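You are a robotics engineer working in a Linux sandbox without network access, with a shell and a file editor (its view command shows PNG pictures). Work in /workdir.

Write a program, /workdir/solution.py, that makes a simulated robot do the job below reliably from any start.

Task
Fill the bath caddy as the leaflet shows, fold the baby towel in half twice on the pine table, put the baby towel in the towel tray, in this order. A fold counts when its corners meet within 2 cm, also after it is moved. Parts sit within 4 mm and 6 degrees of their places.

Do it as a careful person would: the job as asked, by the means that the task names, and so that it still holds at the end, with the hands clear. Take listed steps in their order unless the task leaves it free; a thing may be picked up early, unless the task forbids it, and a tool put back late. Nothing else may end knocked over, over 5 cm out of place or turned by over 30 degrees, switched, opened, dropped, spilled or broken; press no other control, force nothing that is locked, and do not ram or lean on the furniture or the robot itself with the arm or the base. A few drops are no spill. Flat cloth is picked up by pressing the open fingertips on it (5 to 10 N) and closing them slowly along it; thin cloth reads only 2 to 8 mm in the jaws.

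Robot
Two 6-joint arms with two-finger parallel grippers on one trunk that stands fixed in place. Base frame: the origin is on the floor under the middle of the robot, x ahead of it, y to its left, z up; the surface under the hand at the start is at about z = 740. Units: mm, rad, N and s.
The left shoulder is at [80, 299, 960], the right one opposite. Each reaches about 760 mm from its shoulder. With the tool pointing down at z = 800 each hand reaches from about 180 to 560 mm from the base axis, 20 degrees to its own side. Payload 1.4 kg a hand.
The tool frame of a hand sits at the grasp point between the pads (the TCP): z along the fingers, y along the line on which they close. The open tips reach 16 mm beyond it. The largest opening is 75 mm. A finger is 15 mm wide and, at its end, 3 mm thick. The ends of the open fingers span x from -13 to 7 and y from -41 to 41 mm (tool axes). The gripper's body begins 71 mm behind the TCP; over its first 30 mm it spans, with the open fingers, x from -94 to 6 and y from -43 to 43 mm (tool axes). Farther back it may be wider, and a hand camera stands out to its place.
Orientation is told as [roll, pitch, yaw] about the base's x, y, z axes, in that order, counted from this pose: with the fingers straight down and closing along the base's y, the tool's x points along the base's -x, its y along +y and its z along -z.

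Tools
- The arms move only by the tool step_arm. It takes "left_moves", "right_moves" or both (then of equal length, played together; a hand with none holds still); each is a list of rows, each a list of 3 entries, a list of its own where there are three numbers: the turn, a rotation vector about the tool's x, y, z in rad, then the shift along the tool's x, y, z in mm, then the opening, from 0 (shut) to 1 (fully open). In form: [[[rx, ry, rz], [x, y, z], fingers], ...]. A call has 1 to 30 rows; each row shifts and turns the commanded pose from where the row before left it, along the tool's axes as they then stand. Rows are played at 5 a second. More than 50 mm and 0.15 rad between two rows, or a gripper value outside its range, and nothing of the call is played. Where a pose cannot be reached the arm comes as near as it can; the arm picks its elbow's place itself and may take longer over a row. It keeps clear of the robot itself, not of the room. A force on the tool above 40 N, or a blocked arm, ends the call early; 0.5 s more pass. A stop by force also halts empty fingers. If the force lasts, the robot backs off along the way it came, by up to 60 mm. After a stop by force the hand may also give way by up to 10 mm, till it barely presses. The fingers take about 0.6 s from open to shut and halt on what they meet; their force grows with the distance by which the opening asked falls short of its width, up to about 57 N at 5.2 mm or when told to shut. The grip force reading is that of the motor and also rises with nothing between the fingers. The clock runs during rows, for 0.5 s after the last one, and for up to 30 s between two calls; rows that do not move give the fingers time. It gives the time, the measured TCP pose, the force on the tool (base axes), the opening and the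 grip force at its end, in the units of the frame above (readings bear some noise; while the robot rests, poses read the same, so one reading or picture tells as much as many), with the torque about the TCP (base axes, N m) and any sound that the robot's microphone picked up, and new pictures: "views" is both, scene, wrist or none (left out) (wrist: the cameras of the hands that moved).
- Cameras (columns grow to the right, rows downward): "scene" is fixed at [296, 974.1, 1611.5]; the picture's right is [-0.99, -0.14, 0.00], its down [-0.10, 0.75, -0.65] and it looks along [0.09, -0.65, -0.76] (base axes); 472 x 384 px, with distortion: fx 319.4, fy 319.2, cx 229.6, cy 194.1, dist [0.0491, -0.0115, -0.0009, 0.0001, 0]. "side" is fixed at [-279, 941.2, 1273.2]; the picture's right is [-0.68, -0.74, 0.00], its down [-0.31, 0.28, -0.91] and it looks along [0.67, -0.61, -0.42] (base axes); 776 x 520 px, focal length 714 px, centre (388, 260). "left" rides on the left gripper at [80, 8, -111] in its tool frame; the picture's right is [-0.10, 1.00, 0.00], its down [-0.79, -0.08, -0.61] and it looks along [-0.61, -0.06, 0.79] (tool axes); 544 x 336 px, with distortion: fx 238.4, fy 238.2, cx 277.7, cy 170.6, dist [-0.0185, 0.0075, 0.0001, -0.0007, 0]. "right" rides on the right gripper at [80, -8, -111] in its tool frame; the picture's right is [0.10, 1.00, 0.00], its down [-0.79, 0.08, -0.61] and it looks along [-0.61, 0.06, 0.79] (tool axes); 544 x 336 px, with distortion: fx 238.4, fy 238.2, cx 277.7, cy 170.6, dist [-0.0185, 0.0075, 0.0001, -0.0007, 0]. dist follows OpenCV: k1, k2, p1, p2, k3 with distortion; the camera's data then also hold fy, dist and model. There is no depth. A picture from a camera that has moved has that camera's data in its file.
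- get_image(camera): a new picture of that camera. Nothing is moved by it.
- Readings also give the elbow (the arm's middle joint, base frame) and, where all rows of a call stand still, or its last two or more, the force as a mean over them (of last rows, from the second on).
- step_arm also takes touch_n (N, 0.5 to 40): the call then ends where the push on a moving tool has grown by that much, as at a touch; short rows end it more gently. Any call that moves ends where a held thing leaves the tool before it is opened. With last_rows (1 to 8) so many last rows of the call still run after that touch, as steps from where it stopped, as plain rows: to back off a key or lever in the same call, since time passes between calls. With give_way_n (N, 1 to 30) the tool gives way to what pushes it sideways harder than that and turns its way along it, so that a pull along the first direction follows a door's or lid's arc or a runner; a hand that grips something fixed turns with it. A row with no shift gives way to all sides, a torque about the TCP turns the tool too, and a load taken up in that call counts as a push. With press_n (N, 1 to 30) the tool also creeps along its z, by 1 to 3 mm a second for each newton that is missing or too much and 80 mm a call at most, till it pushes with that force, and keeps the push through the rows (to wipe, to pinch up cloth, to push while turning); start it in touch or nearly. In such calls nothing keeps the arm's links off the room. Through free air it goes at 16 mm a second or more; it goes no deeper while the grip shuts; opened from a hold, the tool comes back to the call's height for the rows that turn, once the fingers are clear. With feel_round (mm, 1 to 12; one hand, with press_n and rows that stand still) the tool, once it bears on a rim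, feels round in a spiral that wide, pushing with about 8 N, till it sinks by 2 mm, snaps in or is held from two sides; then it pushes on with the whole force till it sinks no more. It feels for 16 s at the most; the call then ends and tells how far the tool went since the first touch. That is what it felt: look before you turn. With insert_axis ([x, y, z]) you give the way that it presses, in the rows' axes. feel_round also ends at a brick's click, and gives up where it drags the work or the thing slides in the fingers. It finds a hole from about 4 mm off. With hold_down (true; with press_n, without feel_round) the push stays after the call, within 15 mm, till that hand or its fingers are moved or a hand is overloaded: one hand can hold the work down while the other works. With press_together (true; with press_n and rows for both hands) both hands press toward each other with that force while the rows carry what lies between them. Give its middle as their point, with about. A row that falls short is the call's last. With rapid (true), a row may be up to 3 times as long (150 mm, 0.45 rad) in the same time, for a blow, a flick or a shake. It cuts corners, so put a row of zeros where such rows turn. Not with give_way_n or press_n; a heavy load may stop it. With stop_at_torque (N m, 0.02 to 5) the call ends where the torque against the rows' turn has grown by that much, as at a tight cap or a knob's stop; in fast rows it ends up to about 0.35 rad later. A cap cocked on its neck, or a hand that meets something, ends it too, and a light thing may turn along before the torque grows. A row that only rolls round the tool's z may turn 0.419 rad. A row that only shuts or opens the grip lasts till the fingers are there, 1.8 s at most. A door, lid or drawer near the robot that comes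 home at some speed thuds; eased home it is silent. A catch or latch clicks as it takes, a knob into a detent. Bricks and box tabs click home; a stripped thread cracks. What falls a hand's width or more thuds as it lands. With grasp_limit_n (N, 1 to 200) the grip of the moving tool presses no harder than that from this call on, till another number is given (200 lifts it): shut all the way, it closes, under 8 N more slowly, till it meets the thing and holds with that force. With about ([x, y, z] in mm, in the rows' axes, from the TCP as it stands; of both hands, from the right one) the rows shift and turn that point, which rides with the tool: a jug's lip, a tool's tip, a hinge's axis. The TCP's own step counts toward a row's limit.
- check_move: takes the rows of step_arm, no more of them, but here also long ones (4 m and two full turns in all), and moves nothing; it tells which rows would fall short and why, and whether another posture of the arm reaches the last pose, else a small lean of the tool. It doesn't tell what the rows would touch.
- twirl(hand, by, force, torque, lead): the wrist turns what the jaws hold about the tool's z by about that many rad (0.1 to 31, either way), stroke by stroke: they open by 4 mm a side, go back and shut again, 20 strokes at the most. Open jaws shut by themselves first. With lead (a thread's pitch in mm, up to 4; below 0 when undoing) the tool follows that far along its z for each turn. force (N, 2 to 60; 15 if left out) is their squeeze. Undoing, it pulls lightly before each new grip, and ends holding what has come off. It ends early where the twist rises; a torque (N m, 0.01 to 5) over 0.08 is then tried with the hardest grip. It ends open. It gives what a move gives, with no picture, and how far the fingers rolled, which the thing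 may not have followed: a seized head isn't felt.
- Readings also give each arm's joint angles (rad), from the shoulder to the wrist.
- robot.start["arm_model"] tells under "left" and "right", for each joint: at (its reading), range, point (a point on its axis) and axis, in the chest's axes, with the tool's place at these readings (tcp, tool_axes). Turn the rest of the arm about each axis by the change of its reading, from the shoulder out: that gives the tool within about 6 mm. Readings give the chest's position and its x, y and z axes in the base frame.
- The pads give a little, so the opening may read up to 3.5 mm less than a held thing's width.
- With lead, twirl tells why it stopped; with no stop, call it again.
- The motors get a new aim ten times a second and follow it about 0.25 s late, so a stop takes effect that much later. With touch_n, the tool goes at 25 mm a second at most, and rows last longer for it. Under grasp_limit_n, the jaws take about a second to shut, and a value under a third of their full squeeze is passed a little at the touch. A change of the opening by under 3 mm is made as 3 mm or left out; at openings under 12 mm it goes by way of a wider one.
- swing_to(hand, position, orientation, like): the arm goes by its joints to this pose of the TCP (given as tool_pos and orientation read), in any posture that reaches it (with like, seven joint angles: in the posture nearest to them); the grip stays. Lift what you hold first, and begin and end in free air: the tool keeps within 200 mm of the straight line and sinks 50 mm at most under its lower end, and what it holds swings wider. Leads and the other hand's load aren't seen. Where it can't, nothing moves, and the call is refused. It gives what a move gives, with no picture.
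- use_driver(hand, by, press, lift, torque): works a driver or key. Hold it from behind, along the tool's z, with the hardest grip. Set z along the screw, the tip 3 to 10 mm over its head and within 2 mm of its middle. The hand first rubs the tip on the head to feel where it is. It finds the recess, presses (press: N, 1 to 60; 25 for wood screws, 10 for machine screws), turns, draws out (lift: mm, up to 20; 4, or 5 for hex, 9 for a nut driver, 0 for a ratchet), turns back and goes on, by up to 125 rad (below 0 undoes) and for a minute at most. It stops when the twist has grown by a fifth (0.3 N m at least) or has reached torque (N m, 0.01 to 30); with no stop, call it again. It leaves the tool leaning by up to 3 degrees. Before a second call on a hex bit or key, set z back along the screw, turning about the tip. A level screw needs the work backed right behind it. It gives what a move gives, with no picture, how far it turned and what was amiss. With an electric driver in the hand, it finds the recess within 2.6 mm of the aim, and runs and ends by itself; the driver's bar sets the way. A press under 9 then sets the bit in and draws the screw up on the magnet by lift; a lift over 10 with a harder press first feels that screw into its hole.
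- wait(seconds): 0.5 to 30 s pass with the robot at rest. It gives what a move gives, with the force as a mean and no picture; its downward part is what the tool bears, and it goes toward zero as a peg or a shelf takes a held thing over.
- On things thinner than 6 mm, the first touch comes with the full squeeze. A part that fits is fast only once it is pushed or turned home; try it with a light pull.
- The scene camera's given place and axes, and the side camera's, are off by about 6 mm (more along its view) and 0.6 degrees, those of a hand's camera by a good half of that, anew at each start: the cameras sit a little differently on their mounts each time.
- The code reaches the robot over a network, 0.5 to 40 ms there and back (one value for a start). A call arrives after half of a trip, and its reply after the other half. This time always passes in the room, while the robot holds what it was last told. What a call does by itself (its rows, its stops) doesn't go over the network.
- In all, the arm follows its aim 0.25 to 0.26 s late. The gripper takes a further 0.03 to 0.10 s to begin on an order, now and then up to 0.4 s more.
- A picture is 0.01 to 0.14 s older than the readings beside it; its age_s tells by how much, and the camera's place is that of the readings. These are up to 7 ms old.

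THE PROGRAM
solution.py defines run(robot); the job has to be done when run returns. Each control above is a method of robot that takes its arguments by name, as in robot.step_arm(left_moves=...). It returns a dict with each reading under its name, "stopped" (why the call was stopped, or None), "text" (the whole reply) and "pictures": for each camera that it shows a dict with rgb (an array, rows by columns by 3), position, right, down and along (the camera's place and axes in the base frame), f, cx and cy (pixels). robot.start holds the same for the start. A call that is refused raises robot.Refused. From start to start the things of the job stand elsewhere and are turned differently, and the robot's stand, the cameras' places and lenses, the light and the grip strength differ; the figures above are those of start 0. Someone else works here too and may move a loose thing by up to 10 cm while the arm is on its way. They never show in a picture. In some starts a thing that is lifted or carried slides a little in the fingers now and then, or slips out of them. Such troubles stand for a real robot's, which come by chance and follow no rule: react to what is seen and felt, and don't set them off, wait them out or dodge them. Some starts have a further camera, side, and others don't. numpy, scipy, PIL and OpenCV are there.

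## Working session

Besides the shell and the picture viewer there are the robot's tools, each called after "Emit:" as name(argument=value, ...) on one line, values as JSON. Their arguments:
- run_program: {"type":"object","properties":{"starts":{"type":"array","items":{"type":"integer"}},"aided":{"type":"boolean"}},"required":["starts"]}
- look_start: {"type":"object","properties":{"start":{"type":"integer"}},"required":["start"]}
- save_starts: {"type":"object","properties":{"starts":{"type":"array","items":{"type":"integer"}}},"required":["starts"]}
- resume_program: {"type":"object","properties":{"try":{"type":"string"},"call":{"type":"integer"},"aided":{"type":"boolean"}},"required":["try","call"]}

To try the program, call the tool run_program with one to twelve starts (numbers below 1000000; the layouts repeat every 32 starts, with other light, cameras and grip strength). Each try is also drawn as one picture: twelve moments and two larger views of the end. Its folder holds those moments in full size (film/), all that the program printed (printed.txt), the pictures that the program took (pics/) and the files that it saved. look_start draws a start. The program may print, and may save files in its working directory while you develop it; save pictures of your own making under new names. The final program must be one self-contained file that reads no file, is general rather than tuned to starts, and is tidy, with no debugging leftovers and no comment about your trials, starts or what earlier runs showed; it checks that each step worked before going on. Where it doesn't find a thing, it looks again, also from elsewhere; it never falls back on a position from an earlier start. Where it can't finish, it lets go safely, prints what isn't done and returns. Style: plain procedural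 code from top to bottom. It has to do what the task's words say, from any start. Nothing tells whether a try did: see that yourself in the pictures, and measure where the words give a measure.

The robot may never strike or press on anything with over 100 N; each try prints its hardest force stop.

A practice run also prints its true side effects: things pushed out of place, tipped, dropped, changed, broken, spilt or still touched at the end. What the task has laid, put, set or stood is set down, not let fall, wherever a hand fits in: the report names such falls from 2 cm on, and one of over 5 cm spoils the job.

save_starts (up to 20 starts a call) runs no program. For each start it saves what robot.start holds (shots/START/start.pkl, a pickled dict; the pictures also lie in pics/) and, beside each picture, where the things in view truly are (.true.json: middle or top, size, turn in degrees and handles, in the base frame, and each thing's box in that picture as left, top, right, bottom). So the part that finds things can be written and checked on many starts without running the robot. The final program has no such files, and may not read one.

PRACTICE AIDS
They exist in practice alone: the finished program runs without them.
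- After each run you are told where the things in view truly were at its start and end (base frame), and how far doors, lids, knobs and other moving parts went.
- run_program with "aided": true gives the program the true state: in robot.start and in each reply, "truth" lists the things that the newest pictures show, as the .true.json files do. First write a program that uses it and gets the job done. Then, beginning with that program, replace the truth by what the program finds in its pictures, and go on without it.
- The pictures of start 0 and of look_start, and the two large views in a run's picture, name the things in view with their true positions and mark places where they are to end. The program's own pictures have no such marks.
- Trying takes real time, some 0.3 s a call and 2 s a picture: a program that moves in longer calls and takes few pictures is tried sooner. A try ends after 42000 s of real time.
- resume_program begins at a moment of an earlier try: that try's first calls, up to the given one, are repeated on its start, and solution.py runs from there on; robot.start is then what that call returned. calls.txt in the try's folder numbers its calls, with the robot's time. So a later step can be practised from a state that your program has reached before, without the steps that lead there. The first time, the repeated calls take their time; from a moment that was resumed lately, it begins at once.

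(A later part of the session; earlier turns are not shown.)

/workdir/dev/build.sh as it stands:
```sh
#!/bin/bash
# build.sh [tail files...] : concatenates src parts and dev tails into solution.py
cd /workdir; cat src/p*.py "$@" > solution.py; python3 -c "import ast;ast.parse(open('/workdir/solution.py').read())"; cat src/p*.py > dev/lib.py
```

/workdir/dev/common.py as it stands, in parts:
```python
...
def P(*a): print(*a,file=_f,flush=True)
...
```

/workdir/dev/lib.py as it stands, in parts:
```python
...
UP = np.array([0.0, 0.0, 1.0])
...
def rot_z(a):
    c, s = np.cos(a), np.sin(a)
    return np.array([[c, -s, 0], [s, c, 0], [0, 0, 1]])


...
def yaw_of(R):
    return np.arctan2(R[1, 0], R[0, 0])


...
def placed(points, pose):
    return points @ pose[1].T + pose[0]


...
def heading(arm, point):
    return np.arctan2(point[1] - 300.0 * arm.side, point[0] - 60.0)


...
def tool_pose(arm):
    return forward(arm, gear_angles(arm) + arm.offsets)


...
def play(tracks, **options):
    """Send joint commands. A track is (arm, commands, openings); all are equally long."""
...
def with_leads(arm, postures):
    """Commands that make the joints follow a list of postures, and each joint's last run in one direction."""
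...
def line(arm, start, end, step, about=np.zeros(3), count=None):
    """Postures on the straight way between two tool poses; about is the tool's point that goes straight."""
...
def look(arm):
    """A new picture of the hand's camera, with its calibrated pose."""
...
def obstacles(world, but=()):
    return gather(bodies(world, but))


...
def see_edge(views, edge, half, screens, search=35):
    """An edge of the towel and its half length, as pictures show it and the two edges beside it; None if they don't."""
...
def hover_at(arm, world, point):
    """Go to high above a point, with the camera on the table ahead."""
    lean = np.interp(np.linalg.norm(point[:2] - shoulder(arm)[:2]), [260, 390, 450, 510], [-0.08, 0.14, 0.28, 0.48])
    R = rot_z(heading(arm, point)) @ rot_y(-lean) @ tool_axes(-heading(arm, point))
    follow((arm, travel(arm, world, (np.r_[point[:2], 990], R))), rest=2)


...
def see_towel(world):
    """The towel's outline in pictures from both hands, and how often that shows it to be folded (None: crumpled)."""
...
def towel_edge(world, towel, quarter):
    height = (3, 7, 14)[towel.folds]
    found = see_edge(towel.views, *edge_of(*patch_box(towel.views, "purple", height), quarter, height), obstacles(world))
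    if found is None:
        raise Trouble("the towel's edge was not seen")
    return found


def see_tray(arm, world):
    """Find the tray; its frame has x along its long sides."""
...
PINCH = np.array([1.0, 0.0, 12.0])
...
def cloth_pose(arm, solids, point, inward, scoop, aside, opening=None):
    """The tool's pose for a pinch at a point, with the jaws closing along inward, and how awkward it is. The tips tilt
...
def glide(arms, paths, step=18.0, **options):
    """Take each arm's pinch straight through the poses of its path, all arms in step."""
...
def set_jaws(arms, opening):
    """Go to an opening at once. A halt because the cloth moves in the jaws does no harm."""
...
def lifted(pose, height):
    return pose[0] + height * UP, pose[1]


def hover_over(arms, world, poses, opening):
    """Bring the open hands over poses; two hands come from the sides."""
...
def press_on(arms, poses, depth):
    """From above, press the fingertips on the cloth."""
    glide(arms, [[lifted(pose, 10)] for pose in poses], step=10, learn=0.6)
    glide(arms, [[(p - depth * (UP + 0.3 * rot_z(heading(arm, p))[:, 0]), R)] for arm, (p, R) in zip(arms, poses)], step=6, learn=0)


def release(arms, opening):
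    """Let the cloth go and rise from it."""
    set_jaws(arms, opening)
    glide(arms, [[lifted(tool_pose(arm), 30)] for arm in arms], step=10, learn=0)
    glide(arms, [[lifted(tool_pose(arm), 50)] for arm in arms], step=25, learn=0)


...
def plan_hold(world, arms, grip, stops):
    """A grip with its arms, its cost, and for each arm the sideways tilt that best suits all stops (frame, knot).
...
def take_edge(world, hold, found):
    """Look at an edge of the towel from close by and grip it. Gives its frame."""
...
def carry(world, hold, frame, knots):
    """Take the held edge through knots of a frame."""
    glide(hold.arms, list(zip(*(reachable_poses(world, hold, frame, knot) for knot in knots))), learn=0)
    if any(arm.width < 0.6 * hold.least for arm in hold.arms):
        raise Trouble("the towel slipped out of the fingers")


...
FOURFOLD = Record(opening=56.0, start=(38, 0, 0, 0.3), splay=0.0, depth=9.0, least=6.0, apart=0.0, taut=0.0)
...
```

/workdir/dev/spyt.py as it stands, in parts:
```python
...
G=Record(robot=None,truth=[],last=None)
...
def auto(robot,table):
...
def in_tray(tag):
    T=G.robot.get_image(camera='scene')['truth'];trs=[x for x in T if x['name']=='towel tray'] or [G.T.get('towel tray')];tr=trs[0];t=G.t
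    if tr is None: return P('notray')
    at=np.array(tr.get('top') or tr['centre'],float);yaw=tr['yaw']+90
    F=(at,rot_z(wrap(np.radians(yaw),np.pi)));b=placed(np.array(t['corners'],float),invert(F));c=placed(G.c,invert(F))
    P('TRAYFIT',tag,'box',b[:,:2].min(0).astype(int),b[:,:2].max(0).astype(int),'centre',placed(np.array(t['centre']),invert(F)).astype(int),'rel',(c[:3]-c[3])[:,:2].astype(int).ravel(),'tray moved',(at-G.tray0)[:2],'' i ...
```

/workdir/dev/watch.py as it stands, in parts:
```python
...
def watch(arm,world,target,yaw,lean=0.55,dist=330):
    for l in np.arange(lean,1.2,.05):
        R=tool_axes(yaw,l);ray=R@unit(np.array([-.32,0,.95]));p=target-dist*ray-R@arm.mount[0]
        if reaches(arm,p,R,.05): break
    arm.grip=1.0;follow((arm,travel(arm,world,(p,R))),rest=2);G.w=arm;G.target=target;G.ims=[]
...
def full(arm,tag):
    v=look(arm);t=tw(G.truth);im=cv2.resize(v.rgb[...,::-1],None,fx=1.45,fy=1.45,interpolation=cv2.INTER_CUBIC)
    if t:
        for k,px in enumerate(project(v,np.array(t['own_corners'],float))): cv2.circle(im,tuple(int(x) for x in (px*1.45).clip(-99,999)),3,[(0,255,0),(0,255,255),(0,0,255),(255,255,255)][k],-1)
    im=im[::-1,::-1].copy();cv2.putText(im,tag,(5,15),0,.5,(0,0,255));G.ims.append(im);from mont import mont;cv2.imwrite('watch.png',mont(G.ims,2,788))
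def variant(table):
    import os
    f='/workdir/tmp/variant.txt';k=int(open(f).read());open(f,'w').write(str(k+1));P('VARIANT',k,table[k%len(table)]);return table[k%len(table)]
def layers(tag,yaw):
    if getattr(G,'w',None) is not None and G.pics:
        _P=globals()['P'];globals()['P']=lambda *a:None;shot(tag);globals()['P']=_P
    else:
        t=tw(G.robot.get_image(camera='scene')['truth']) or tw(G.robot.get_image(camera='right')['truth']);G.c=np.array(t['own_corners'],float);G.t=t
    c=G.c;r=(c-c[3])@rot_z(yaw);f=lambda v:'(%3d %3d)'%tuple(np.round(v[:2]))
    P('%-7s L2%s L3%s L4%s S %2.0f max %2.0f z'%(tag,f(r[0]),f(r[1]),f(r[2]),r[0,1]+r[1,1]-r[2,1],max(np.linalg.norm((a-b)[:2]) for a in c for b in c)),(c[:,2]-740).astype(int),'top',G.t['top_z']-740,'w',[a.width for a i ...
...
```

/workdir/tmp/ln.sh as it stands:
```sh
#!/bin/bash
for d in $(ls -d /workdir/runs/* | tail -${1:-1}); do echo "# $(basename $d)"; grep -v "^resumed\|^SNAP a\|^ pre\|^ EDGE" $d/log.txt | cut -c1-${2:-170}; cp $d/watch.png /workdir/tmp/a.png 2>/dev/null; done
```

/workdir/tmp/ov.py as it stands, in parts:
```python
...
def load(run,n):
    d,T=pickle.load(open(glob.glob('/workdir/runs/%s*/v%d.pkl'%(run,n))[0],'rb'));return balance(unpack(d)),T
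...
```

```bash
cd /workdir && cat runs/064_start20/log.txt | cut -c1-200; tail -c 1500 runs/064_start20/printed.txt; ls shots | head -40; cat shots/20/*.true.json 2>/dev/null | head -5; ls shots/20 shots/20/pics; cat tmp/w1.py
```

```text
resumed 0.2 ('059_start20', 158)
VARIANT 0 (14, 1, 18)
SNAP a 160 [480  46 748 479  49 753 475  35 762 484  41 743] 770.0 0.28
start   L2( -4   5) L3( -5   8) L4( -9  -6) S 19 max 15 z [ 8 13 22  3] top 30.0 w [51.6, 75.0] [484.  41.]
slack [np.float64(0.4), np.float64(0.27), np.float64(0.14), np.float64(0.01), np.float64(0.01), np.float64(0.13), np.float64(0.25)]
miss [-0.1  0.5  4.9]
press   L2( -4   5) L3( -5   8) L4( -9  -6) S 19 max 15 z [ 8 13 22  3] top 28.0 w [59.5, 75.0] [484.  41.]
half    L2( -3   6) L3( -2   9) L4( -9  -3) S 18 max 14 z [ 8 14 22  3] top 30.0 w [59.5, 75.0] [353.  48.]
miss [ 1.3 -2.7  5.5]
full    L2( -2   6) L3( -1   9) L4(-11   0) S 15 max 13 z [ 8 13 22  3] top 33.0 w [59.5, 75.0] [278. -91.]
 pre 179
end     L2( -1   6) L3(  0   9) L4(-10   0) S 15 max 13 z [ 8 13 22  3] top 29.0 w [59.5, 75.0] [279. -92.]
184
0
1
10
11
12
13
14
15
16
17
18
19
2
20
21
22
23
24
25
26
27
28
29
3
30
31
32
33
34
35
36
37
38
39
4
5
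6
7
8
9
shots/20:
pics
start.pkl

shots/20/pics:
000_left.json
000_left.png
000_left.true.json
000_right.json
000_right.png
000_right.true.json
000_scene.json
000_scene.png
000_scene.true.json
000_side.json
000_side.png
000_side.true.json
from z7 import *
import time
R_=Record(side=-1,hand='right',shift=np.zeros(3),tilt=np.eye(3),offsets=np.zeros(6))
T2=lambda pose:(pose[1][:2,2]*100).astype(int)
for s in range(32):
    w,P=mkworld(s);T=truth(s)
    for t in w.things: t.pose=place_of(w.caddy,t)
    tr=T['towel tray'];w.stands['tray']=((np.array([*tr['top'][:2],740.]),rot_z(np.radians(tr['yaw']+90))),[TRAY_SOLID])
    c=np.array(T['baby towel']['own_corners']);d=c[0]-c[1];R=rot_z(np.arctan2(-d[0],d[1]));p=(c[0]+c[1])/2;t0=time.time();o=[];prev=None
    for a in(arm,R_):
        ps=edge_poses(a,beside(w,arm,prev),p+a.side*111*R[:,1],R[:,0],SINGLE);prev=ps[-1];o.append('push %.0f %s %s'%(np.linalg.norm((ps[-1][0]+ps[-1][1]@PINCH-ps[0][0]-ps[0][1]@PINCH)[:2]),T2(ps[0]),T2(ps[-1])))
    fold=np.clip(p[0],297,320)+111*abs(R[1,0])-p[0];F=(np.r_[(p+fold*R[:,0])[:2],740],R);lane=free_lane(w,F)
    for x,h in((-65,166),(0,158),(157,24)):
      prev=None
      for a in(arm,R_):
        r=cloth_pose(a,beside(w,arm,prev),placed(np.array([x,lane+11+a.side*111,h]),F),R[:,0],0,.15);prev=r.pose;o.append(str(T2(prev))+(' c%.0f'%r.cost if r.cost>4 else ''))
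    print(s,'%.0fs'%(time.time()-t0),'lane',lane,' | '.join(o),flush=True)
```

```bash
cd /workdir && cat > tmp/g1.py <<'E'
import json,glob,numpy as np
np.set_printoptions(precision=0,suppress=True,linewidth=200)
for s in range(32):
    T={}
    for f in glob.glob('/workdir/shots/%d/pics/*.true.json'%s):
        d=json.load(open(f));d=d if isinstance(d,list) else d.get('things',d)
        for t in d: T[t['name']]=t
    if s==0: print(T['baby towel']);print(T['towel tray']);print(T['bath caddy'])
    tw=T['baby towel'];c=np.array(tw['own_corners']);tr=T['towel tray'];cd=T['bath caddy']
    print(s,'towel x',c[:,0].min(),c[:,0].max(),'y',c[:,1].min(),c[:,1].max(),'tray',np.array(tr.get('top',tr.get('centre')))[:2],round(tr['yaw']),'caddy',np.array(cd['centre'])[:2],round(cd['yaw']))
E
python3 tmp/g1.py; python3 - <<'E'
import pickle,glob
fs=sorted(glob.glob('/workdir/runs/059_start20/v*.pkl'),key=lambda f:int(f.split('/v')[-1][:-4]))
for f in fs[-2:]:
    v,T=pickle.load(open(f,'rb'));print(f,[t for t in T if 'towel' in t['name']])
E
```

```text
{'name': 'baby towel', 'centre': [433.0, 47.0, 745.0], 'corners': [[602.0, 167.0, 743.0], [263.0, 175.0, 743.0], [266.0, -84.0, 743.0], [602.0, -59.0, 743.0]], 'top_z': 770.0, 'own_corners': [[263.0, 175.0, 743.0], [266.0, -84.0, 743.0], [602.0, -59.0, 743.0], [602.0, 167.0, 743.0]], 'lies_open': 0.95, 'box': [21, 51, 242, 222]}
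{'name': 'towel tray', 'top': [487.0, -239.0, 744.0], 'size': [176.0, 216.0], 'yaw': -77.0}
{'name': 'bath caddy', 'centre': [535.0, 350.0, 760.0], 'size': [266.0, 142.0, 40.0], 'yaw': -96.0, 'tilt': 0, 'foot_top_z': [740.0, 780.0], 'box': [255, 157, 408, 224]}
0 towel x 263.0 602.0 y -84.0 175.0 tray [ 487. -239.] -77 caddy [535. 350.] -96
1 towel x 269.0 615.0 y -73.0 191.0 tray [ 474. -237.] -87 caddy [515. 324.] -81
2 towel x 263.0 602.0 y -101.0 159.0 tray [ 483. -239.] -100 caddy [464. 318.] -92
3 towel x 257.0 610.0 y -184.0 87.0 tray [ 447. -371.] -53 caddy [525. 221.] -88
4 towel x 216.0 561.0 y -66.0 191.0 tray [ 491. -267.] -57 caddy [539. 335.] -95
5 towel x 289.0 628.0 y -60.0 198.0 tray [ 469. -257.] -80 caddy [469. 328.] -89
6 towel x 241.0 579.0 y -81.0 178.0 tray [ 469. -255.] -92 caddy [474. 358.] 83
7 towel x 281.0 630.0 y -25.0 234.0 tray [ 418. -204.] -110 caddy [459. 408.] -90
8 towel x 313.0 665.0 y -51.0 220.0 tray [ 477. -176.] -101 caddy [609. 425.] -110
9 towel x 271.0 610.0 y -95.0 164.0 tray [ 494. -277.] -69 caddy [472. 343.] 91
10 towel x 266.0 616.0 y -26.0 233.0 tray [ 416. -143.] -85 caddy [509. 408.] -90
11 towel x 259.0 597.0 y -122.0 138.0 tray [ 526. -322.] -116 caddy [606. 350.] -90
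12 towel x 191.0 529.0 y -31.0 228.0 tray [ 343. -177.] -110 caddy [484. 403.] 88
13 towel x 255.0 597.0 y -76.0 183.0 tray [ 503. -244.] -106 caddy [523. 329.] -89
14 towel x 239.0 578.0 y -89.0 170.0 tray [ 365. -214.] -97 caddy [459. 358.] -90
15 towel x 191.0 529.0 y -81.0 178.0 tray [ 398. -196.] -84 caddy [432. 366.] 100
16 towel x 207.0 560.0 y -98.0 175.0 tray [ 419. -216.] -92 caddy [459. 358.] -90
17 towel x 241.0 579.0 y -131.0 128.0 tray [ 455. -301.] -88 caddy [519. 284.] 97
18 towel x 211.0 555.0 y 19.0 279.0 tray [ 381. -110.] -76 caddy [492. 425.] -98
19 towel x 403.0 748.0 y -67.0 192.0 tray [ 543. -216.] -103 caddy [559. 358.] -90
20 towel x 305.0 647.0 y -212.0 48.0 tray [ 532. -398.] -62 caddy [529. 210.] -75
21 towel x 237.0 587.0 y -133.0 134.0 tray [ 383. -286.] -119 caddy [409. 308.] -90
22 towel x 274.0 613.0 y -34.0 225.0 tray [ 518. -165.] -69 caddy [507. 388.] 91
23 towel x 274.0 622.0 y -83.0 183.0 tray [ 462. -248.] -109 caddy [455. 316.] -90
24 towel x 251.0 590.0 y -72.0 187.0 tray [ 394. -265.] -90 caddy [471. 389.] -75
25 towel x 222.0 562.0 y -77.0 182.0 tray [ 354. -211.] -96 caddy [460. 357.] -90
26 towel x 246.0 594.0 y -23.0 243.0 tray [ 490. -232.] -120 caddy [461. 380.] -92
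27 towel x 222.0 567.0 y -66.0 195.0 tray [ 480. -247.] -78 caddy [460. 344.] -90
28 towel x 303.0 645.0 y -142.0 117.0 tray [ 457. -313.] -94 caddy [468. 341.] -98
29 towel x 253.0 600.0 y -131.0 128.0 tray [ 485. -285.] -117 caddy [452. 295.] -88
30 towel x 298.0 659.0 y -142.0 143.0 tray [ 545. -323.] -98 caddy [547. 278.] -90
31 towel x 301.0 647.0 y -19.0 244.0 tray [ 560. -205.] -59 caddy [509. 408.] -90
/workdir/runs/059_start20/v203.pkl [{'name': 'baby towel', 'centre': [537.0, -399.0, 756.0], 'corners': [[579.0, -305.0, 757.0], [430.0, -380.0, 748.0], [488.0, -491.0, 753.0], [636.0, -428.0, 762.0]], 'top_z': 778.0, 'own_corners': [[580.0, -309.0, 752.0], [579.0, -305.0, 757.0], [595.0, -324.0, 764.0], [583.0, -311.0, 747.0]], 'lies_open': 0.27}, {'name': 'towel tray', 'top': [532.0, -398.0, 744.0], 'size': [176.0, 216.0], 'yaw': -62.0}]
/workdir/runs/059_start20/v207.pkl [{'name': 'baby towel', 'centre': [537.0, -399.0, 756.0], 'corners': [[579.0, -305.0, 757.0], [430.0, -380.0, 748.0], [488.0, -491.0, 753.0], [636.0, -428.0, 762.0]], 'top_z': 778.0, 'own_corners': [[580.0, -309.0, 752.0], [579.0, -305.0, 757.0], [595.0, -324.0, 764.0], [583.0, -311.0, 747.0]], 'lies_open': 0.27}, {'name': 'towel tray', 'top': [532.0, -398.0, 744.0], 'size': [176.0, 216.0], 'yaw': -62.0}]
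```

```bash
cd /workdir && cat > dev/tail_f.py <<'E'
def run(robot):
    robot,L,Rt=auto(robot,[('064_start20',184)]);world=robot.extra;G.keep=False;G.quiet=True;G.pics=True
    V=variant([(56,38,.3,0),(56,38,.15,0),(56,38,.3,25)])
    opening,bite,scoop,along=V
    try:
        hover_at(L,world,np.array([260,420.]));hover_at(Rt,world,np.array([260,-330.]))
        towel=see_towel(world);arm=Rt
        p,R=see_tray(arm,world);ty=yaw_of(R)
        tray, found = (p, R @ rot_z(np.pi / 2)), towel_edge(world, towel, 1)
        y0=yaw_of(found[0][1])-np.pi/2+np.pi
        global stand_back
        stand_back=lambda *a:None
        watch(L,world,found[0][0]+[40,-80,20],-.6,.8,480);layers('start',y0)
        grip=Record(**{**vars(FOURFOLD),'opening':opening,'start':(bite,along,0,scoop)})
        way = [(150, along, 70, scoop), (100, along, 80, scoop), (40, along, 76, scoop), (-25, along, 52, scoop), (-62, along, 24, 0.2)]
        hold = plan_hold(world, [arm], grip, [(found[0], grip.start), (tray, way[0]), (tray, way[-1])])
        e=take_edge(world, hold, found);layers('grip',y0)
        carry(world, hold, e, [(-15, along, 22, scoop)]);layers('lift',y0)
        carry(world, hold, tray, way[:2]);layers('rim',ty+np.pi)
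        carry(world, hold, tray, way[2:]);layers('in',ty+np.pi)
        release([arm], arm.width + 22);layers('end',ty+np.pi);in_tray('end');full(arm,'end')
    except Exception: P(traceback.format_exc()[-600:])
E
echo 0 > tmp/variant.txt; dev/build.sh dev/common.py dev/spyt.py dev/watch.py dev/tail_f.py
```

```text
(no output)
```

Emit:
resume_program(try="064_start20", call=184, aided=true)

```text
start 20: the program ran to its end; ended at 360 s after 61 calls; force stops 0; side effects: none; picture: runs/065_start20/film.png
truly, at the start (base frame, mm): bath caddy middle [529.0, 210.0, 760.0], turned -75.0 degrees; bath foam bottle middle [444.0, 414.0, 802.0], turned 134.0 degrees; shampoo bottle middle [536.0, 462.0, 799.0], turned -142.0 degrees; body milk bottle middle [675.0, 499.0, 794.0], turned -14.0 degrees; massage oil bottle middle [287.0, 279.0, 789.0], turned 171.0 degrees; caddy divider middle [338.0, 492.0, 769.0], turned -91.0 degrees; caddy divider middle [336.0, 440.0, 769.0], turned -91.0 degrees; baby soap middle [563.0, 586.0, 752.0], turned 81.0 degrees; cream jar middle [352.0, 350.0, 763.0], turned 124.0 degrees; little duck middle [377.0, 270.0, 764.0], turned -147.0 degrees; baby hairbrush middle [293.0, 188.0, 805.0], turned -93.0 degrees; bath thermometer middle [355.0, 188.0, 797.0], turned -93.0 degrees; baby towel middle [475.0, -85.0, 745.0], its own corners [[309.0, 48.0, 743.0], [305.0, -212.0, 743.0], [641.0, -196.0, 743.0], [647.0, 30.0, 743.0]], 96% lying open; pine table top [645.0, 50.0, 740.0], turned -90.0 degrees; towel tray top [532.0, -398.0, 744.0], turned -62.0 degrees; slotted block middle [337.0, 466.0, 750.0], turned -91.0 degrees
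truly, at the end (base frame, mm): bath caddy middle [529.0, 210.0, 760.0], turned -75.0 degrees; bath foam bottle middle [444.0, 414.0, 802.0], turned 134.0 degrees; shampoo bottle middle [536.0, 462.0, 799.0], turned -142.0 degrees; body milk bottle middle [675.0, 499.0, 794.0], turned -14.0 degrees; massage oil bottle middle [287.0, 279.0, 789.0], turned 171.0 degrees; caddy divider middle [338.0, 492.0, 769.0], turned -91.0 degrees; caddy divider middle [336.0, 440.0, 769.0], turned -91.0 degrees; baby soap middle [563.0, 586.0, 752.0], turned 81.0 degrees; cream jar middle [352.0, 350.0, 763.0], turned 124.0 degrees; little duck middle [377.0, 270.0, 764.0], turned -147.0 degrees; baby hairbrush middle [293.0, 188.0, 805.0], turned -93.0 degrees; bath thermometer middle [355.0, 188.0, 797.0], turned -93.0 degrees; baby towel middle [540.0, -405.0, 757.0], its own corners [[508.0, -497.0, 747.0], [512.0, -500.0, 751.0], [509.0, -487.0, 763.0], [526.0, -416.0, 747.0]], 27% lying open; pine table top [645.0, 50.0, 740.0], turned -90.0 degrees; towel tray top [532.0, -398.0, 744.0], turned -62.0 degrees; towel tray middle [532.0, -398.0, 754.0], turned -62.0 degrees
```

```bash
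cd /workdir && tmp/ln.sh 1
```

```text
# 065_start20
VARIANT 0 (56, 38, 0.3, 0)
 BOX 206 [382.4 -75.5] -24.6 [188.5 144. ] 2
TRAY 214 [ 529.4 -400.1] yaw 27.9 (array([-2.6, -2.1]), np.float64(-0.1))
start   L2( -3   5) L3( -3   8) L4( -9  -3) S 17 max 13 z [ 8 13 22  3] top 29.0 w [74.5, 75.0] [279. -92.]
 GRIP 225 [8.1] [-0.35] c2.0 [('r', array([-1.5, -1.7,  2.3]), array([42.4, 12.3]))]
SNAP grip 226 [ 294 -123  752  297 -127  757  306 -113  774  293 -116  743] 777.0 0.25
grip    L2( -3   6) L3( -7   9) L4(-11  -7) S 22 max 17 z [12 17 33  3] top 37.0 w [74.5, 8.1] [ 293. -116.]
lift    L2( -5   7) L3( -7  10) L4(-10  -7) S 24 max 17 z [12 17 36  4] top 42.0 w [74.5, 7.9] [ 277. -132.]
rim     L2( 38  35) L3( 35  37) L4( 50  13) S 59 max 52 z [54 61 80  9] top 96.0 w [74.5, 7.3] [ 470. -317.]
in      L2( 47  61) L3( 44  65) L4( 46  48) S 78 max 78 z [30 36 46  6] top 48.0 w [74.5, 7.2] [ 525. -416.]
end     L2( 54  63) L3( 52  68) L4( 48  55) S 76 max 85 z [ 7 11 23  7] top 34.0 w [74.5, 29.2] [ 526. -416.]
TRAYFIT end box [-79 -80] [92 55] centre [ 3 -9 13] rel [-53 -63 -51 -67 -48 -54] tray moved [0. 0.] 
```

View /workdir/tmp/a.png

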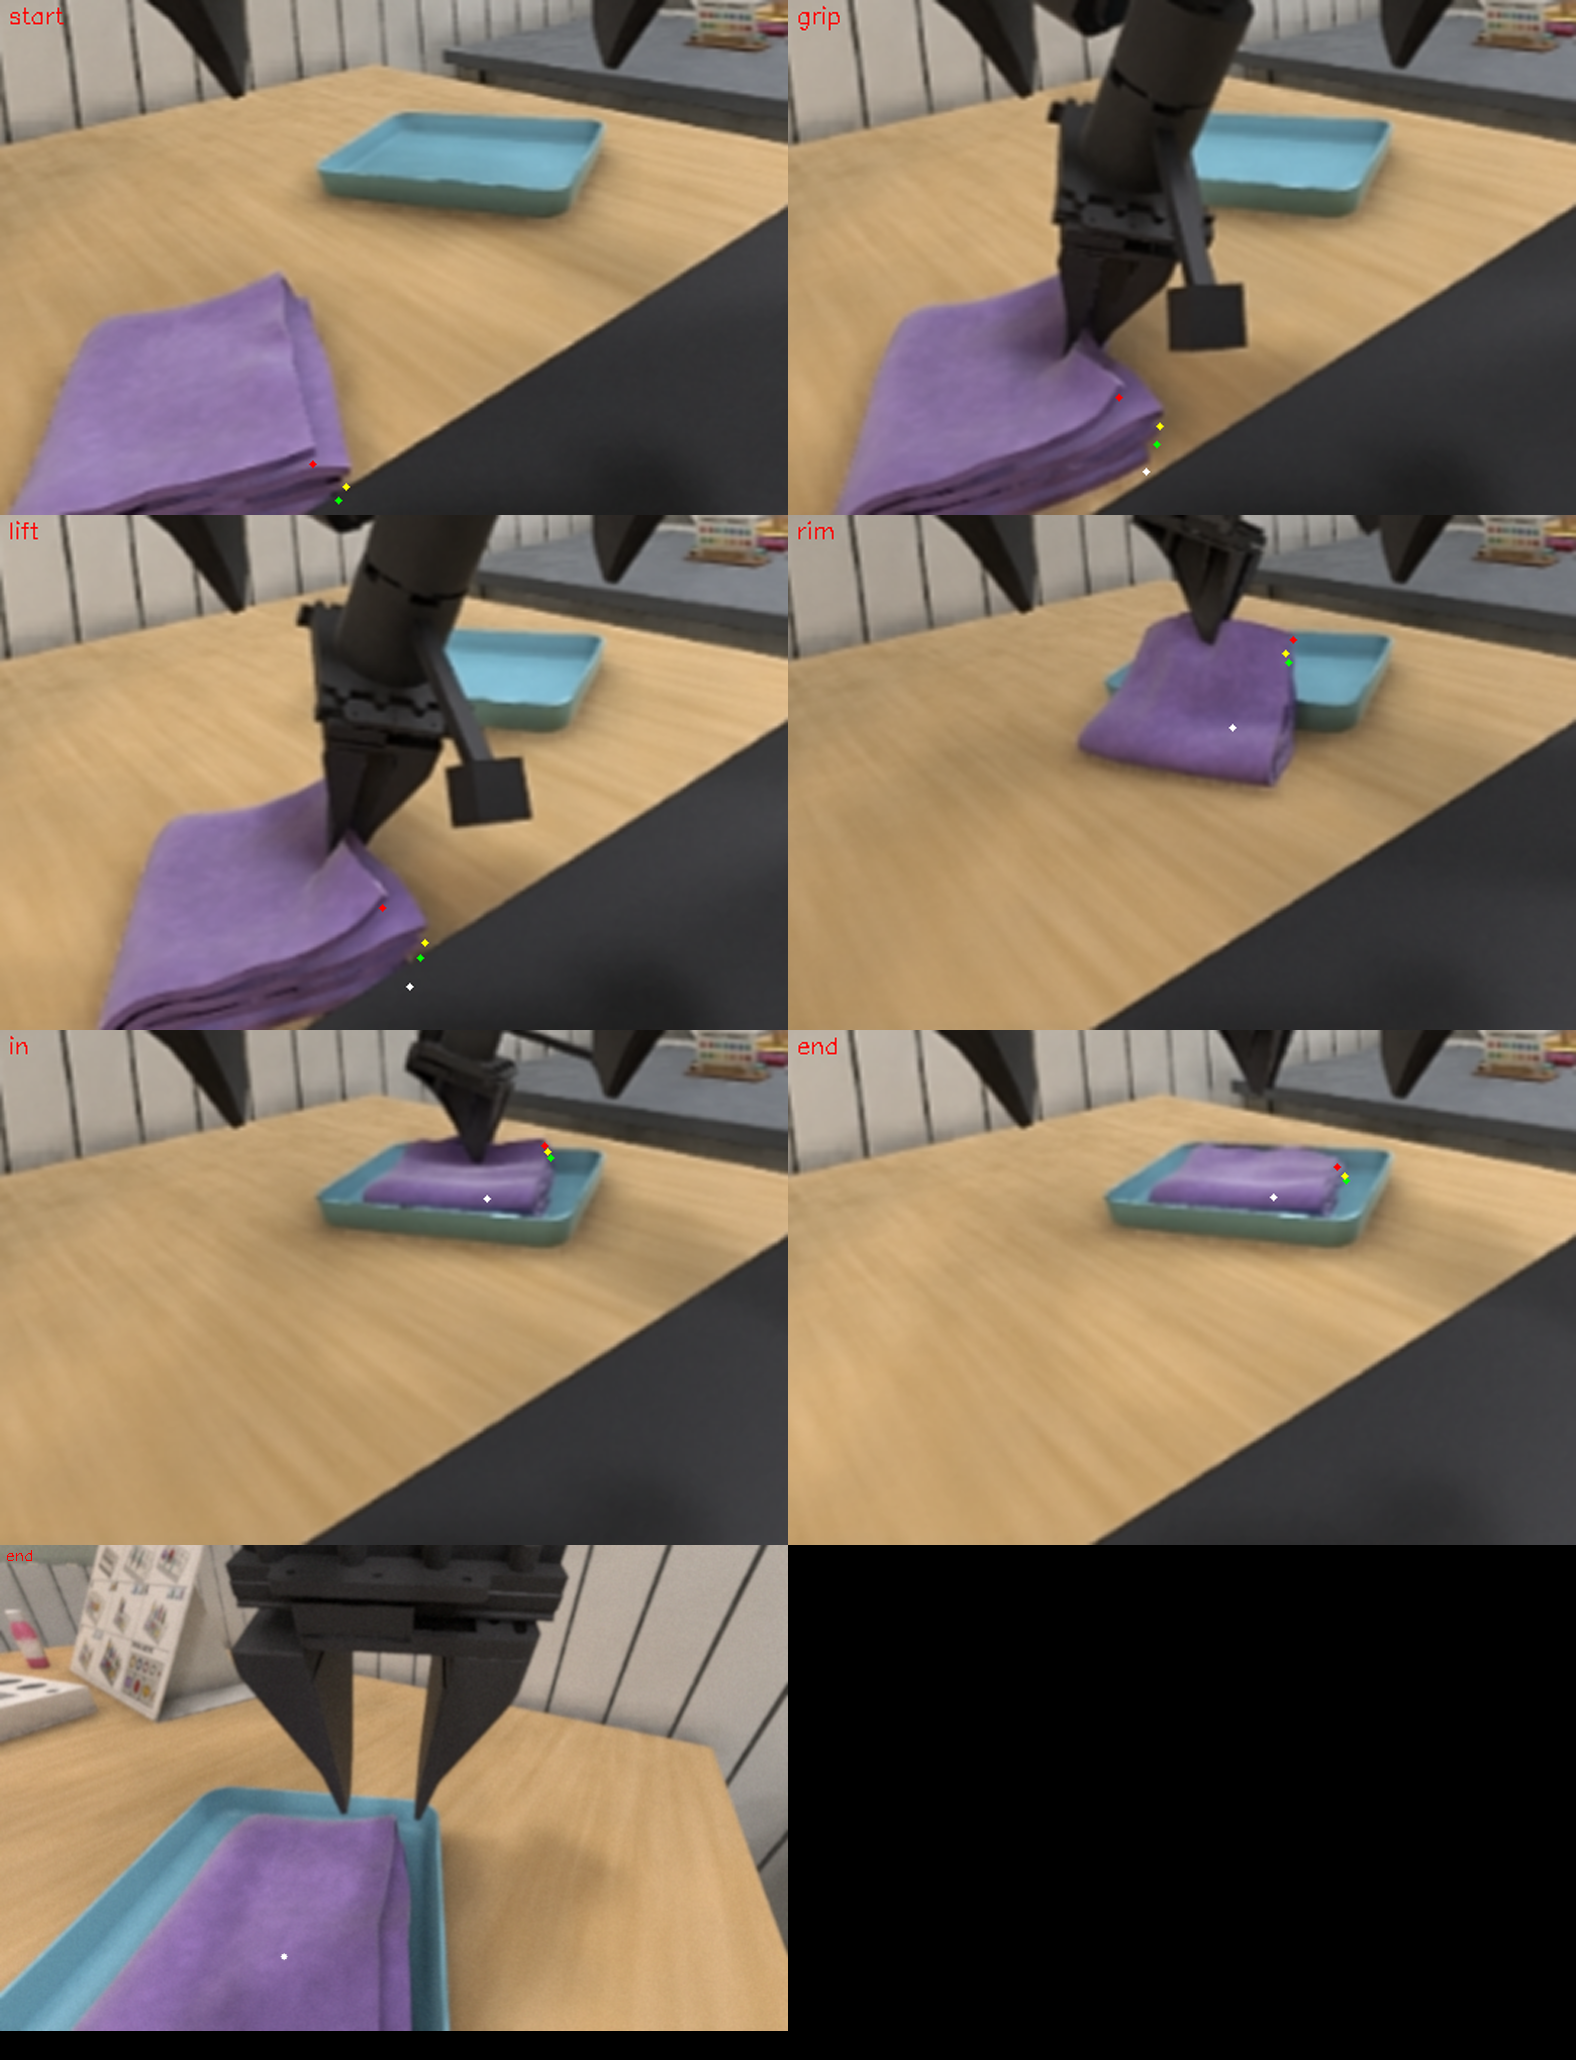

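```bash
cd /workdir/tmp && python3 ts.py 059
```

```text
059_start9
  F1 @74 86 [3.2, 2.9] [0.2, 0.65] c2.3 L( -2   4) R( 12  14) z[ 9. 21.]
  fold2 @118 L2( -3   4) L3( -7   8) L4(-22  -7) z[ 8. 12. 25.] max 23 127 [3.4] [-0.3] c2.1 g L( -3   4) R( 21  16)
  grip  @154 L2( -3   4) L3( -7   8) L4(-22 -11) z[ 8. 12. 24.] max 24 167 [7.4] [-0.1] c0.1
  tray  @154 L2( -3   1) L3( -7   5) L4( -4 -19) z[12. 16. 28.] max 24 
    box [-80 -76] [86 62] centre [ 5 -6 12] tray moved [0. 0.] 
    REGAIN 184 right None [59.  -3.8 28.2  5.8 57.4 50.3]
059_start12
  F1 @103 115 [2.7, 2.9] [-0.05, 0.25] c0.1 L( -8  12) R( 16  21) z[11. 20.]
  fold2 @146 L2( -8  11) L3(-18  14) L4(-33   3) z[ 8. 12. 23.] max 34 155 [3.8] [-0.25] c0.8 g L( -8  11) R( 24  18)
  grip  @182 L2( -8  11) L3(-17  16) L4(-33   3) z[ 8. 12. 23.] max 34 195 [8.3] [0.0] c0.0
  tray  @182 L2( -5   8) L3(-10  18) L4(-23   3) z[13. 15. 26.] max 24 
    box [-83 -75] [76 60] centre [ -1 -11 12] tray moved [0. 0.] 
059_start15
  F1 @101 113 [2.4, 3.2] [-0.05, 0.3] c0.9 L( -6   8) R( 17  18) z[11. 18.]
    REGAIN 147 left None [ -0.1  -5.   36.5 -27.2 -23.3 -14.6]
  fold2 @144 L2( -4   7) L3(-11  10) L4(-29  -1) z[ 8. 13. 22.] max 29 154 [4.0] [-0.45] c141.0 g L( -6   8) R( 25  16)
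  grip  @181 L2( -6   8) L3(-11  11) L4(-32  -6) z[ 8. 13. 25.] max 32 194 [8.4] [0.0] c0.0
  tray  @181 L2( -4   3) L3(-11   9) L4(-19 -13) z[13. 13. 27.] max 24 
    box [-73 -79] [101 63] centre [11 -7 12] tray moved [0. 0.] 
059_start18
    REGAIN 113 left stopped in row 1 (left hand): the force on the tool passed its limit at 45 N (the readings are
    REGAIN 114 right stopped in row 1 (left hand): the force on the tool passed its limit at 45 N (the readings ar
  F1 @100 116 [2.6, 2.6] [-0.2, 0.25] c0.1 L( -4  12) R( 18  23) z[10. 17.]
  fold2 @148 L2( -6  11) L3(-10  13) L4(-36   5) z[ 8. 13. 22.] max 36 157 [3.6] [-0.7] c22.7 g L( -5  11) R( 25  17)
  grip  @184 L2( -5  11) L3(-10  13) L4(-39   1) z[ 9. 14. 24.] max 39 197 [8.2] [-0.15] c0.3
  tray  @184 L2( -7   7) L3(-12  11) L4(-29  -8) z[13. 16. 27.] max 30 
    box [-87 -77] [73 58] centre [ -3 -11 13] tray moved [0. 0.] 
059_start19
    REGAIN 29 left None [  6.4  22.3 -26.8  22.8 -14.2  21.4]
  F1 @83 95 [2.3, 2.3] [-0.15, 0.15] c0.0 L( -7  11) R(  5  17) z[11.  9.]
  fold2 @126 L2( -8   1) L3(-22  12) L4(-31  -4) z[10. 16. 21.] max 31 135 [3.4] [-0.55] c3.2 g L( -9   1) R(  9   8)
  grip  @162 L2( -8   1) L3(-23  11) L4(-32  -6) z[10. 16. 24.] max 32 179 [7.5] [-0.25] c0.7
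  tray  @162 L2( -6   4) L3(-21  18) L4(-23  -6) z[14. 20. 28.] max 28 
    box [-91 -84] [82 51] centre [ -4 -15 12] tray moved [0. 0.] 
059_start20
  F1 @77 90 [2.4, 2.9] [-0.15, 0.15] c0.0 L( -4   5) R(  4  14) z[10. 16.]
  fold2 @122 L2( -4   5) L3( -5   8) L4( -9  -6) z[ 8. 13. 22.] max 15 131 [3.8] [-0.15] c0.5 g L( -4   5) R(  8  13)
  grip  @158 L2( -4   5) L3( -5   8) L4( -9  -6) z[ 8. 13. 23.] max 15 175 [8.2] [-0.35] c1.9
  tray  @158 L2( -3   2) L3( -4   6) L4( 12 -13) z[12. 17. 24.] max 25 
    box [-82 -75] [85 63] centre [ 3 -3 12] tray moved [0. 0.] 
059_start23
  F1 @73 85 [2.4, 2.4] [0.2, 0.65] c2.4 L( -6  10) R( 10  22) z[10. 11.]
  fold2 @117 L2( -6   9) L3( -6   3) L4(-14  -8) z[ 9. 15. 21.] max 20 126 [5.7] [0.15] c16.4 g L( -6   9) R( 12  16)
  grip  @153 L2( -7   9) L3( -6   3) L4(-15 -11) z[ 9. 15. 21.] max 22 166 [8.1] [0.0] c0.0
  tray  @153 L2( -3   6) L3( -5   6) L4(-11 -21) z[13. 19. 25.] max 28 
    box [-84 -78] [79 58] centre [ 0 -7 12] tray moved [0. 0.] 
059_start26
  F1 @74 86 [2.4, 2.7] [-0.1, 0.2] c0.0 L( -7  11) R( 19  25) z[11. 17.]
  fold2 @117 L2(-10  11) L3(-16  14) L4(-42   6) z[ 8. 12. 24.] max 42 126 [3.7] [-0.4] c1.9 g L(-10  10) R( 29  14)
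  grip  @153 L2(-10  11) L3(-15  15) L4(-40   3) z[ 8. 12. 23.] max 40 166 [8.5] [-0.05] c0.1
  tray  @153 L2( -1  12) L3( -2  19) L4(-20   4) z[13. 15. 28.] max 23 
    box [-83 -76] [76 62] centre [ 0 -8 12] tray moved [0. 0.] 
```

```bash
cd /workdir
cat >> dev/watch.py <<'E'
def scoop_shut(arm,world,frame,steps,aside,depth,rows=2):
    """steps: (opening, scoop, bite)"""
    S=obstacles(world);poses=[]
    for w,s,b in steps:
        p,R=cloth_pose(arm,S,placed(np.array([b,0,0.]),frame),frame[1][:,0],s,aside,w).pose
        poses.append((p,R))
    press_on([arm],poses[:1],depth)
    poses=[(p-depth*(UP+0.3*rot_z(heading(arm,p))[:,0]),R) for p,R in poses]
    qs=[q for a,b in zip(poses,poses[1:]) for q in line(arm,a,b,1,PINCH,rows)]
    ws=np.interp(np.arange(1,len(qs)+1)/rows,range(len(steps)),[s[0] for s in steps])
    cm=with_leads(arm,qs)[0] if qs else []
    try: play([(arm,cm+(cm[-1:] or [arm.command])*3,list(ws/75)+[steps[-1][0]/75,0,0])],grasp_limit_n=200)
    except Trouble as e: P('stop',str(e)[:70]);set_jaws([arm],0)
E
cat > dev/tail_f.py <<'E'
def run(robot):
    robot,L,Rt=auto(robot,[('064_start20',184)]);world=robot.extra;G.keep=False;G.quiet=True;G.pics=True
    VS=variant([[[(70,.27,55),(55,.35,52),(42,.47,48),(32,.63,43),(24,.8,36)],[(66,.5,44)],[(70,.27,55),(50,.4,50),(35,.55,40)]],
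                [[(70,.7,40)],[(75,.4,58)],[(70,.9,30)]]])
    try:
        hover_at(L,world,np.array([260,420.]));hover_at(Rt,world,np.array([260,-330.]))
        towel=see_towel(world);arm=Rt
        found=towel_edge(world, towel, 1)
        y0=yaw_of(found[0][1])-np.pi/2+np.pi
        watch(L,world,found[0][0]+[0,0,20],-.9,.9,400);layers('start',y0)
        for steps in VS:
            P(steps);S=obstacles(world);w,s,b=steps[0]
            pose=cloth_pose(arm,S,placed(np.array([b,0,0.]),found[0]),found[0][1][:,0],s,0,w).pose
            hover_over([arm],world,[pose],w);found=see_edge([look(arm)],*found,S,25) or found
            scoop_shut(arm,world,found[0],steps,0,9);layers('grip',y0)
            p=tool_pose(arm);glide([arm],[[lifted(p,60)]],learn=0);layers('lift',y0)
            glide([arm],[[lifted(p,12)]],learn=0);release([arm],45);layers('end',y0)
            c=G.c
            if np.linalg.norm((c[0]-c[3])[:2])>25: break
    except Exception: P(traceback.format_exc()[-600:])
E
echo 0 > tmp/variant.txt; dev/build.sh dev/common.py dev/spyt.py dev/watch.py dev/tail_f.py
```

```text
(no output)
```

Emit:
resume_program(try="064_start20", call=184, aided=true)

```text
start 20: the program ran to its end; ended at 392 s after 80 calls; force stops 0; side effects: none; picture: runs/066_start20/film.png
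truly, at the start (base frame, mm): bath caddy middle [529.0, 210.0, 760.0], turned -75.0 degrees; bath foam bottle middle [444.0, 414.0, 802.0], turned 134.0 degrees; shampoo bottle middle [536.0, 462.0, 799.0], turned -142.0 degrees; body milk bottle middle [675.0, 499.0, 794.0], turned -14.0 degrees; massage oil bottle middle [287.0, 279.0, 789.0], turned 171.0 degrees; caddy divider middle [338.0, 492.0, 769.0], turned -91.0 degrees; caddy divider middle [336.0, 440.0, 769.0], turned -91.0 degrees; baby soap middle [563.0, 586.0, 752.0], turned 81.0 degrees; cream jar middle [352.0, 350.0, 763.0], turned 124.0 degrees; little duck middle [377.0, 270.0, 764.0], turned -147.0 degrees; baby hairbrush middle [293.0, 188.0, 805.0], turned -93.0 degrees; bath thermometer middle [355.0, 188.0, 797.0], turned -93.0 degrees; baby towel middle [475.0, -85.0, 745.0], its own corners [[309.0, 48.0, 743.0], [305.0, -212.0, 743.0], [641.0, -196.0, 743.0], [647.0, 30.0, 743.0]], 96% lying open; pine table top [645.0, 50.0, 740.0], turned -90.0 degrees; towel tray top [532.0, -398.0, 744.0], turned -62.0 degrees; slotted block middle [337.0, 466.0, 750.0], turned -91.0 degrees
truly, at the end (base frame, mm): bath caddy middle [529.0, 210.0, 760.0], turned -75.0 degrees; bath foam bottle middle [444.0, 414.0, 802.0], turned 134.0 degrees; shampoo bottle middle [536.0, 462.0, 799.0], turned -142.0 degrees; body milk bottle middle [675.0, 499.0, 794.0], turned -14.0 degrees; massage oil bottle middle [287.0, 279.0, 789.0], turned 171.0 degrees; caddy divider middle [338.0, 492.0, 769.0], turned -91.0 degrees; caddy divider middle [336.0, 440.0, 769.0], turned -91.0 degrees; baby soap middle [563.0, 586.0, 752.0], turned 81.0 degrees; cream jar middle [352.0, 350.0, 763.0], turned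 124.0 degrees; little duck middle [377.0, 270.0, 764.0], turned -147.0 degrees; baby hairbrush middle [293.0, 188.0, 805.0], turned -93.0 degrees; bath thermometer middle [355.0, 188.0, 797.0], turned -93.0 degrees; baby towel middle [363.0, -127.0, 755.0], its own corners [[283.0, -176.0, 752.0], [279.0, -153.0, 749.0], [280.0, -135.0, 760.0], [257.0, -159.0, 743.0]], 29% lying open; pine table top [645.0, 50.0, 740.0], turned -90.0 degrees; towel tray top [532.0, -398.0, 744.0], turned -62.0 degrees; brush block middle [324.0, 189.0, 756.0], turned -93.0 degrees
```

```bash
cd /workdir && tmp/ln.sh 1
```

```text
# 066_start20
VARIANT 0 [[(70, 0.27, 55), (55, 0.35, 52), (42, 0.47, 48), (32, 0.63, 43), (24, 0.8, 36)], [(66, 0.5, 44)], [(70, 0.27, 55), (50, 0.4, 50), (35, 0.55, 40)]]
 BOX 206 [381.4 -74.4] -23.2 [188.2 145.6] 2
start   L2( -3   5) L3( -3   8) L4( -9  -3) S 17 max 13 z [ 8 13 22  3] top 29.0 w [74.5, 75.0] [279. -92.]
[(70, 0.27, 55), (55, 0.35, 52), (42, 0.47, 48), (32, 0.63, 43), (24, 0.8, 36)]
grip    L2( -3   5) L3( -6  11) L4( -6  -3) S 19 max 14 z [ 7 11 29  3] top 41.0 w [74.5, 12.0] [ 286. -116.]
lift    L2( 14   2) L3( 15   1) L4( 20 -15) S 18 max 25 z [53 61 83 32] top 100.0 w [74.5, 11.8] [ 310. -139.]
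end     L2(-19   5) L3(-10 -11) L4( -8 -29) S 23 max 36 z [12 12 21  3] top 37.0 w [74.5, 44.9] [ 268. -137.]
[(66, 0.5, 44)]
grip    L2(-18   5) L3(-11  -8) L4( -4 -26) S 23 max 34 z [12 14 21  3] top 36.0 w [74.5, 5.2] [ 279. -120.]
lift    L2(-17   9) L3(-12  -3) L4(-14 -19) S 24 max 28 z [11 13 65  3] top 77.0 w [74.5, 2.5] [ 273. -117.]
end     L2(-18  12) L3(-13   3) L4(-11 -14) S 28 max 26 z [10 14 23  3] top 30.0 w [74.5, 44.5] [ 270. -117.]
[(70, 0.27, 55), (50, 0.4, 50), (35, 0.55, 40)]
grip    L2(-11  10) L3(-10   3) L4( -4 -13) S 26 max 24 z [15 19 25  3] top 40.0 w [74.5, 10.5] [ 275. -138.]
lift    L2( 20  15) L3( 24   7) L4( 39 -11) S 32 max 40 z [58 62 68 10] top 100.0 w [74.5, 10.3] [ 322. -162.]
end     L2(-30   7) L3(-19 -13) L4(-14 -30) S 25 max 41 z [12  9 20  3] top 35.0 w [74.5, 45.3] [ 257. -159.]
```

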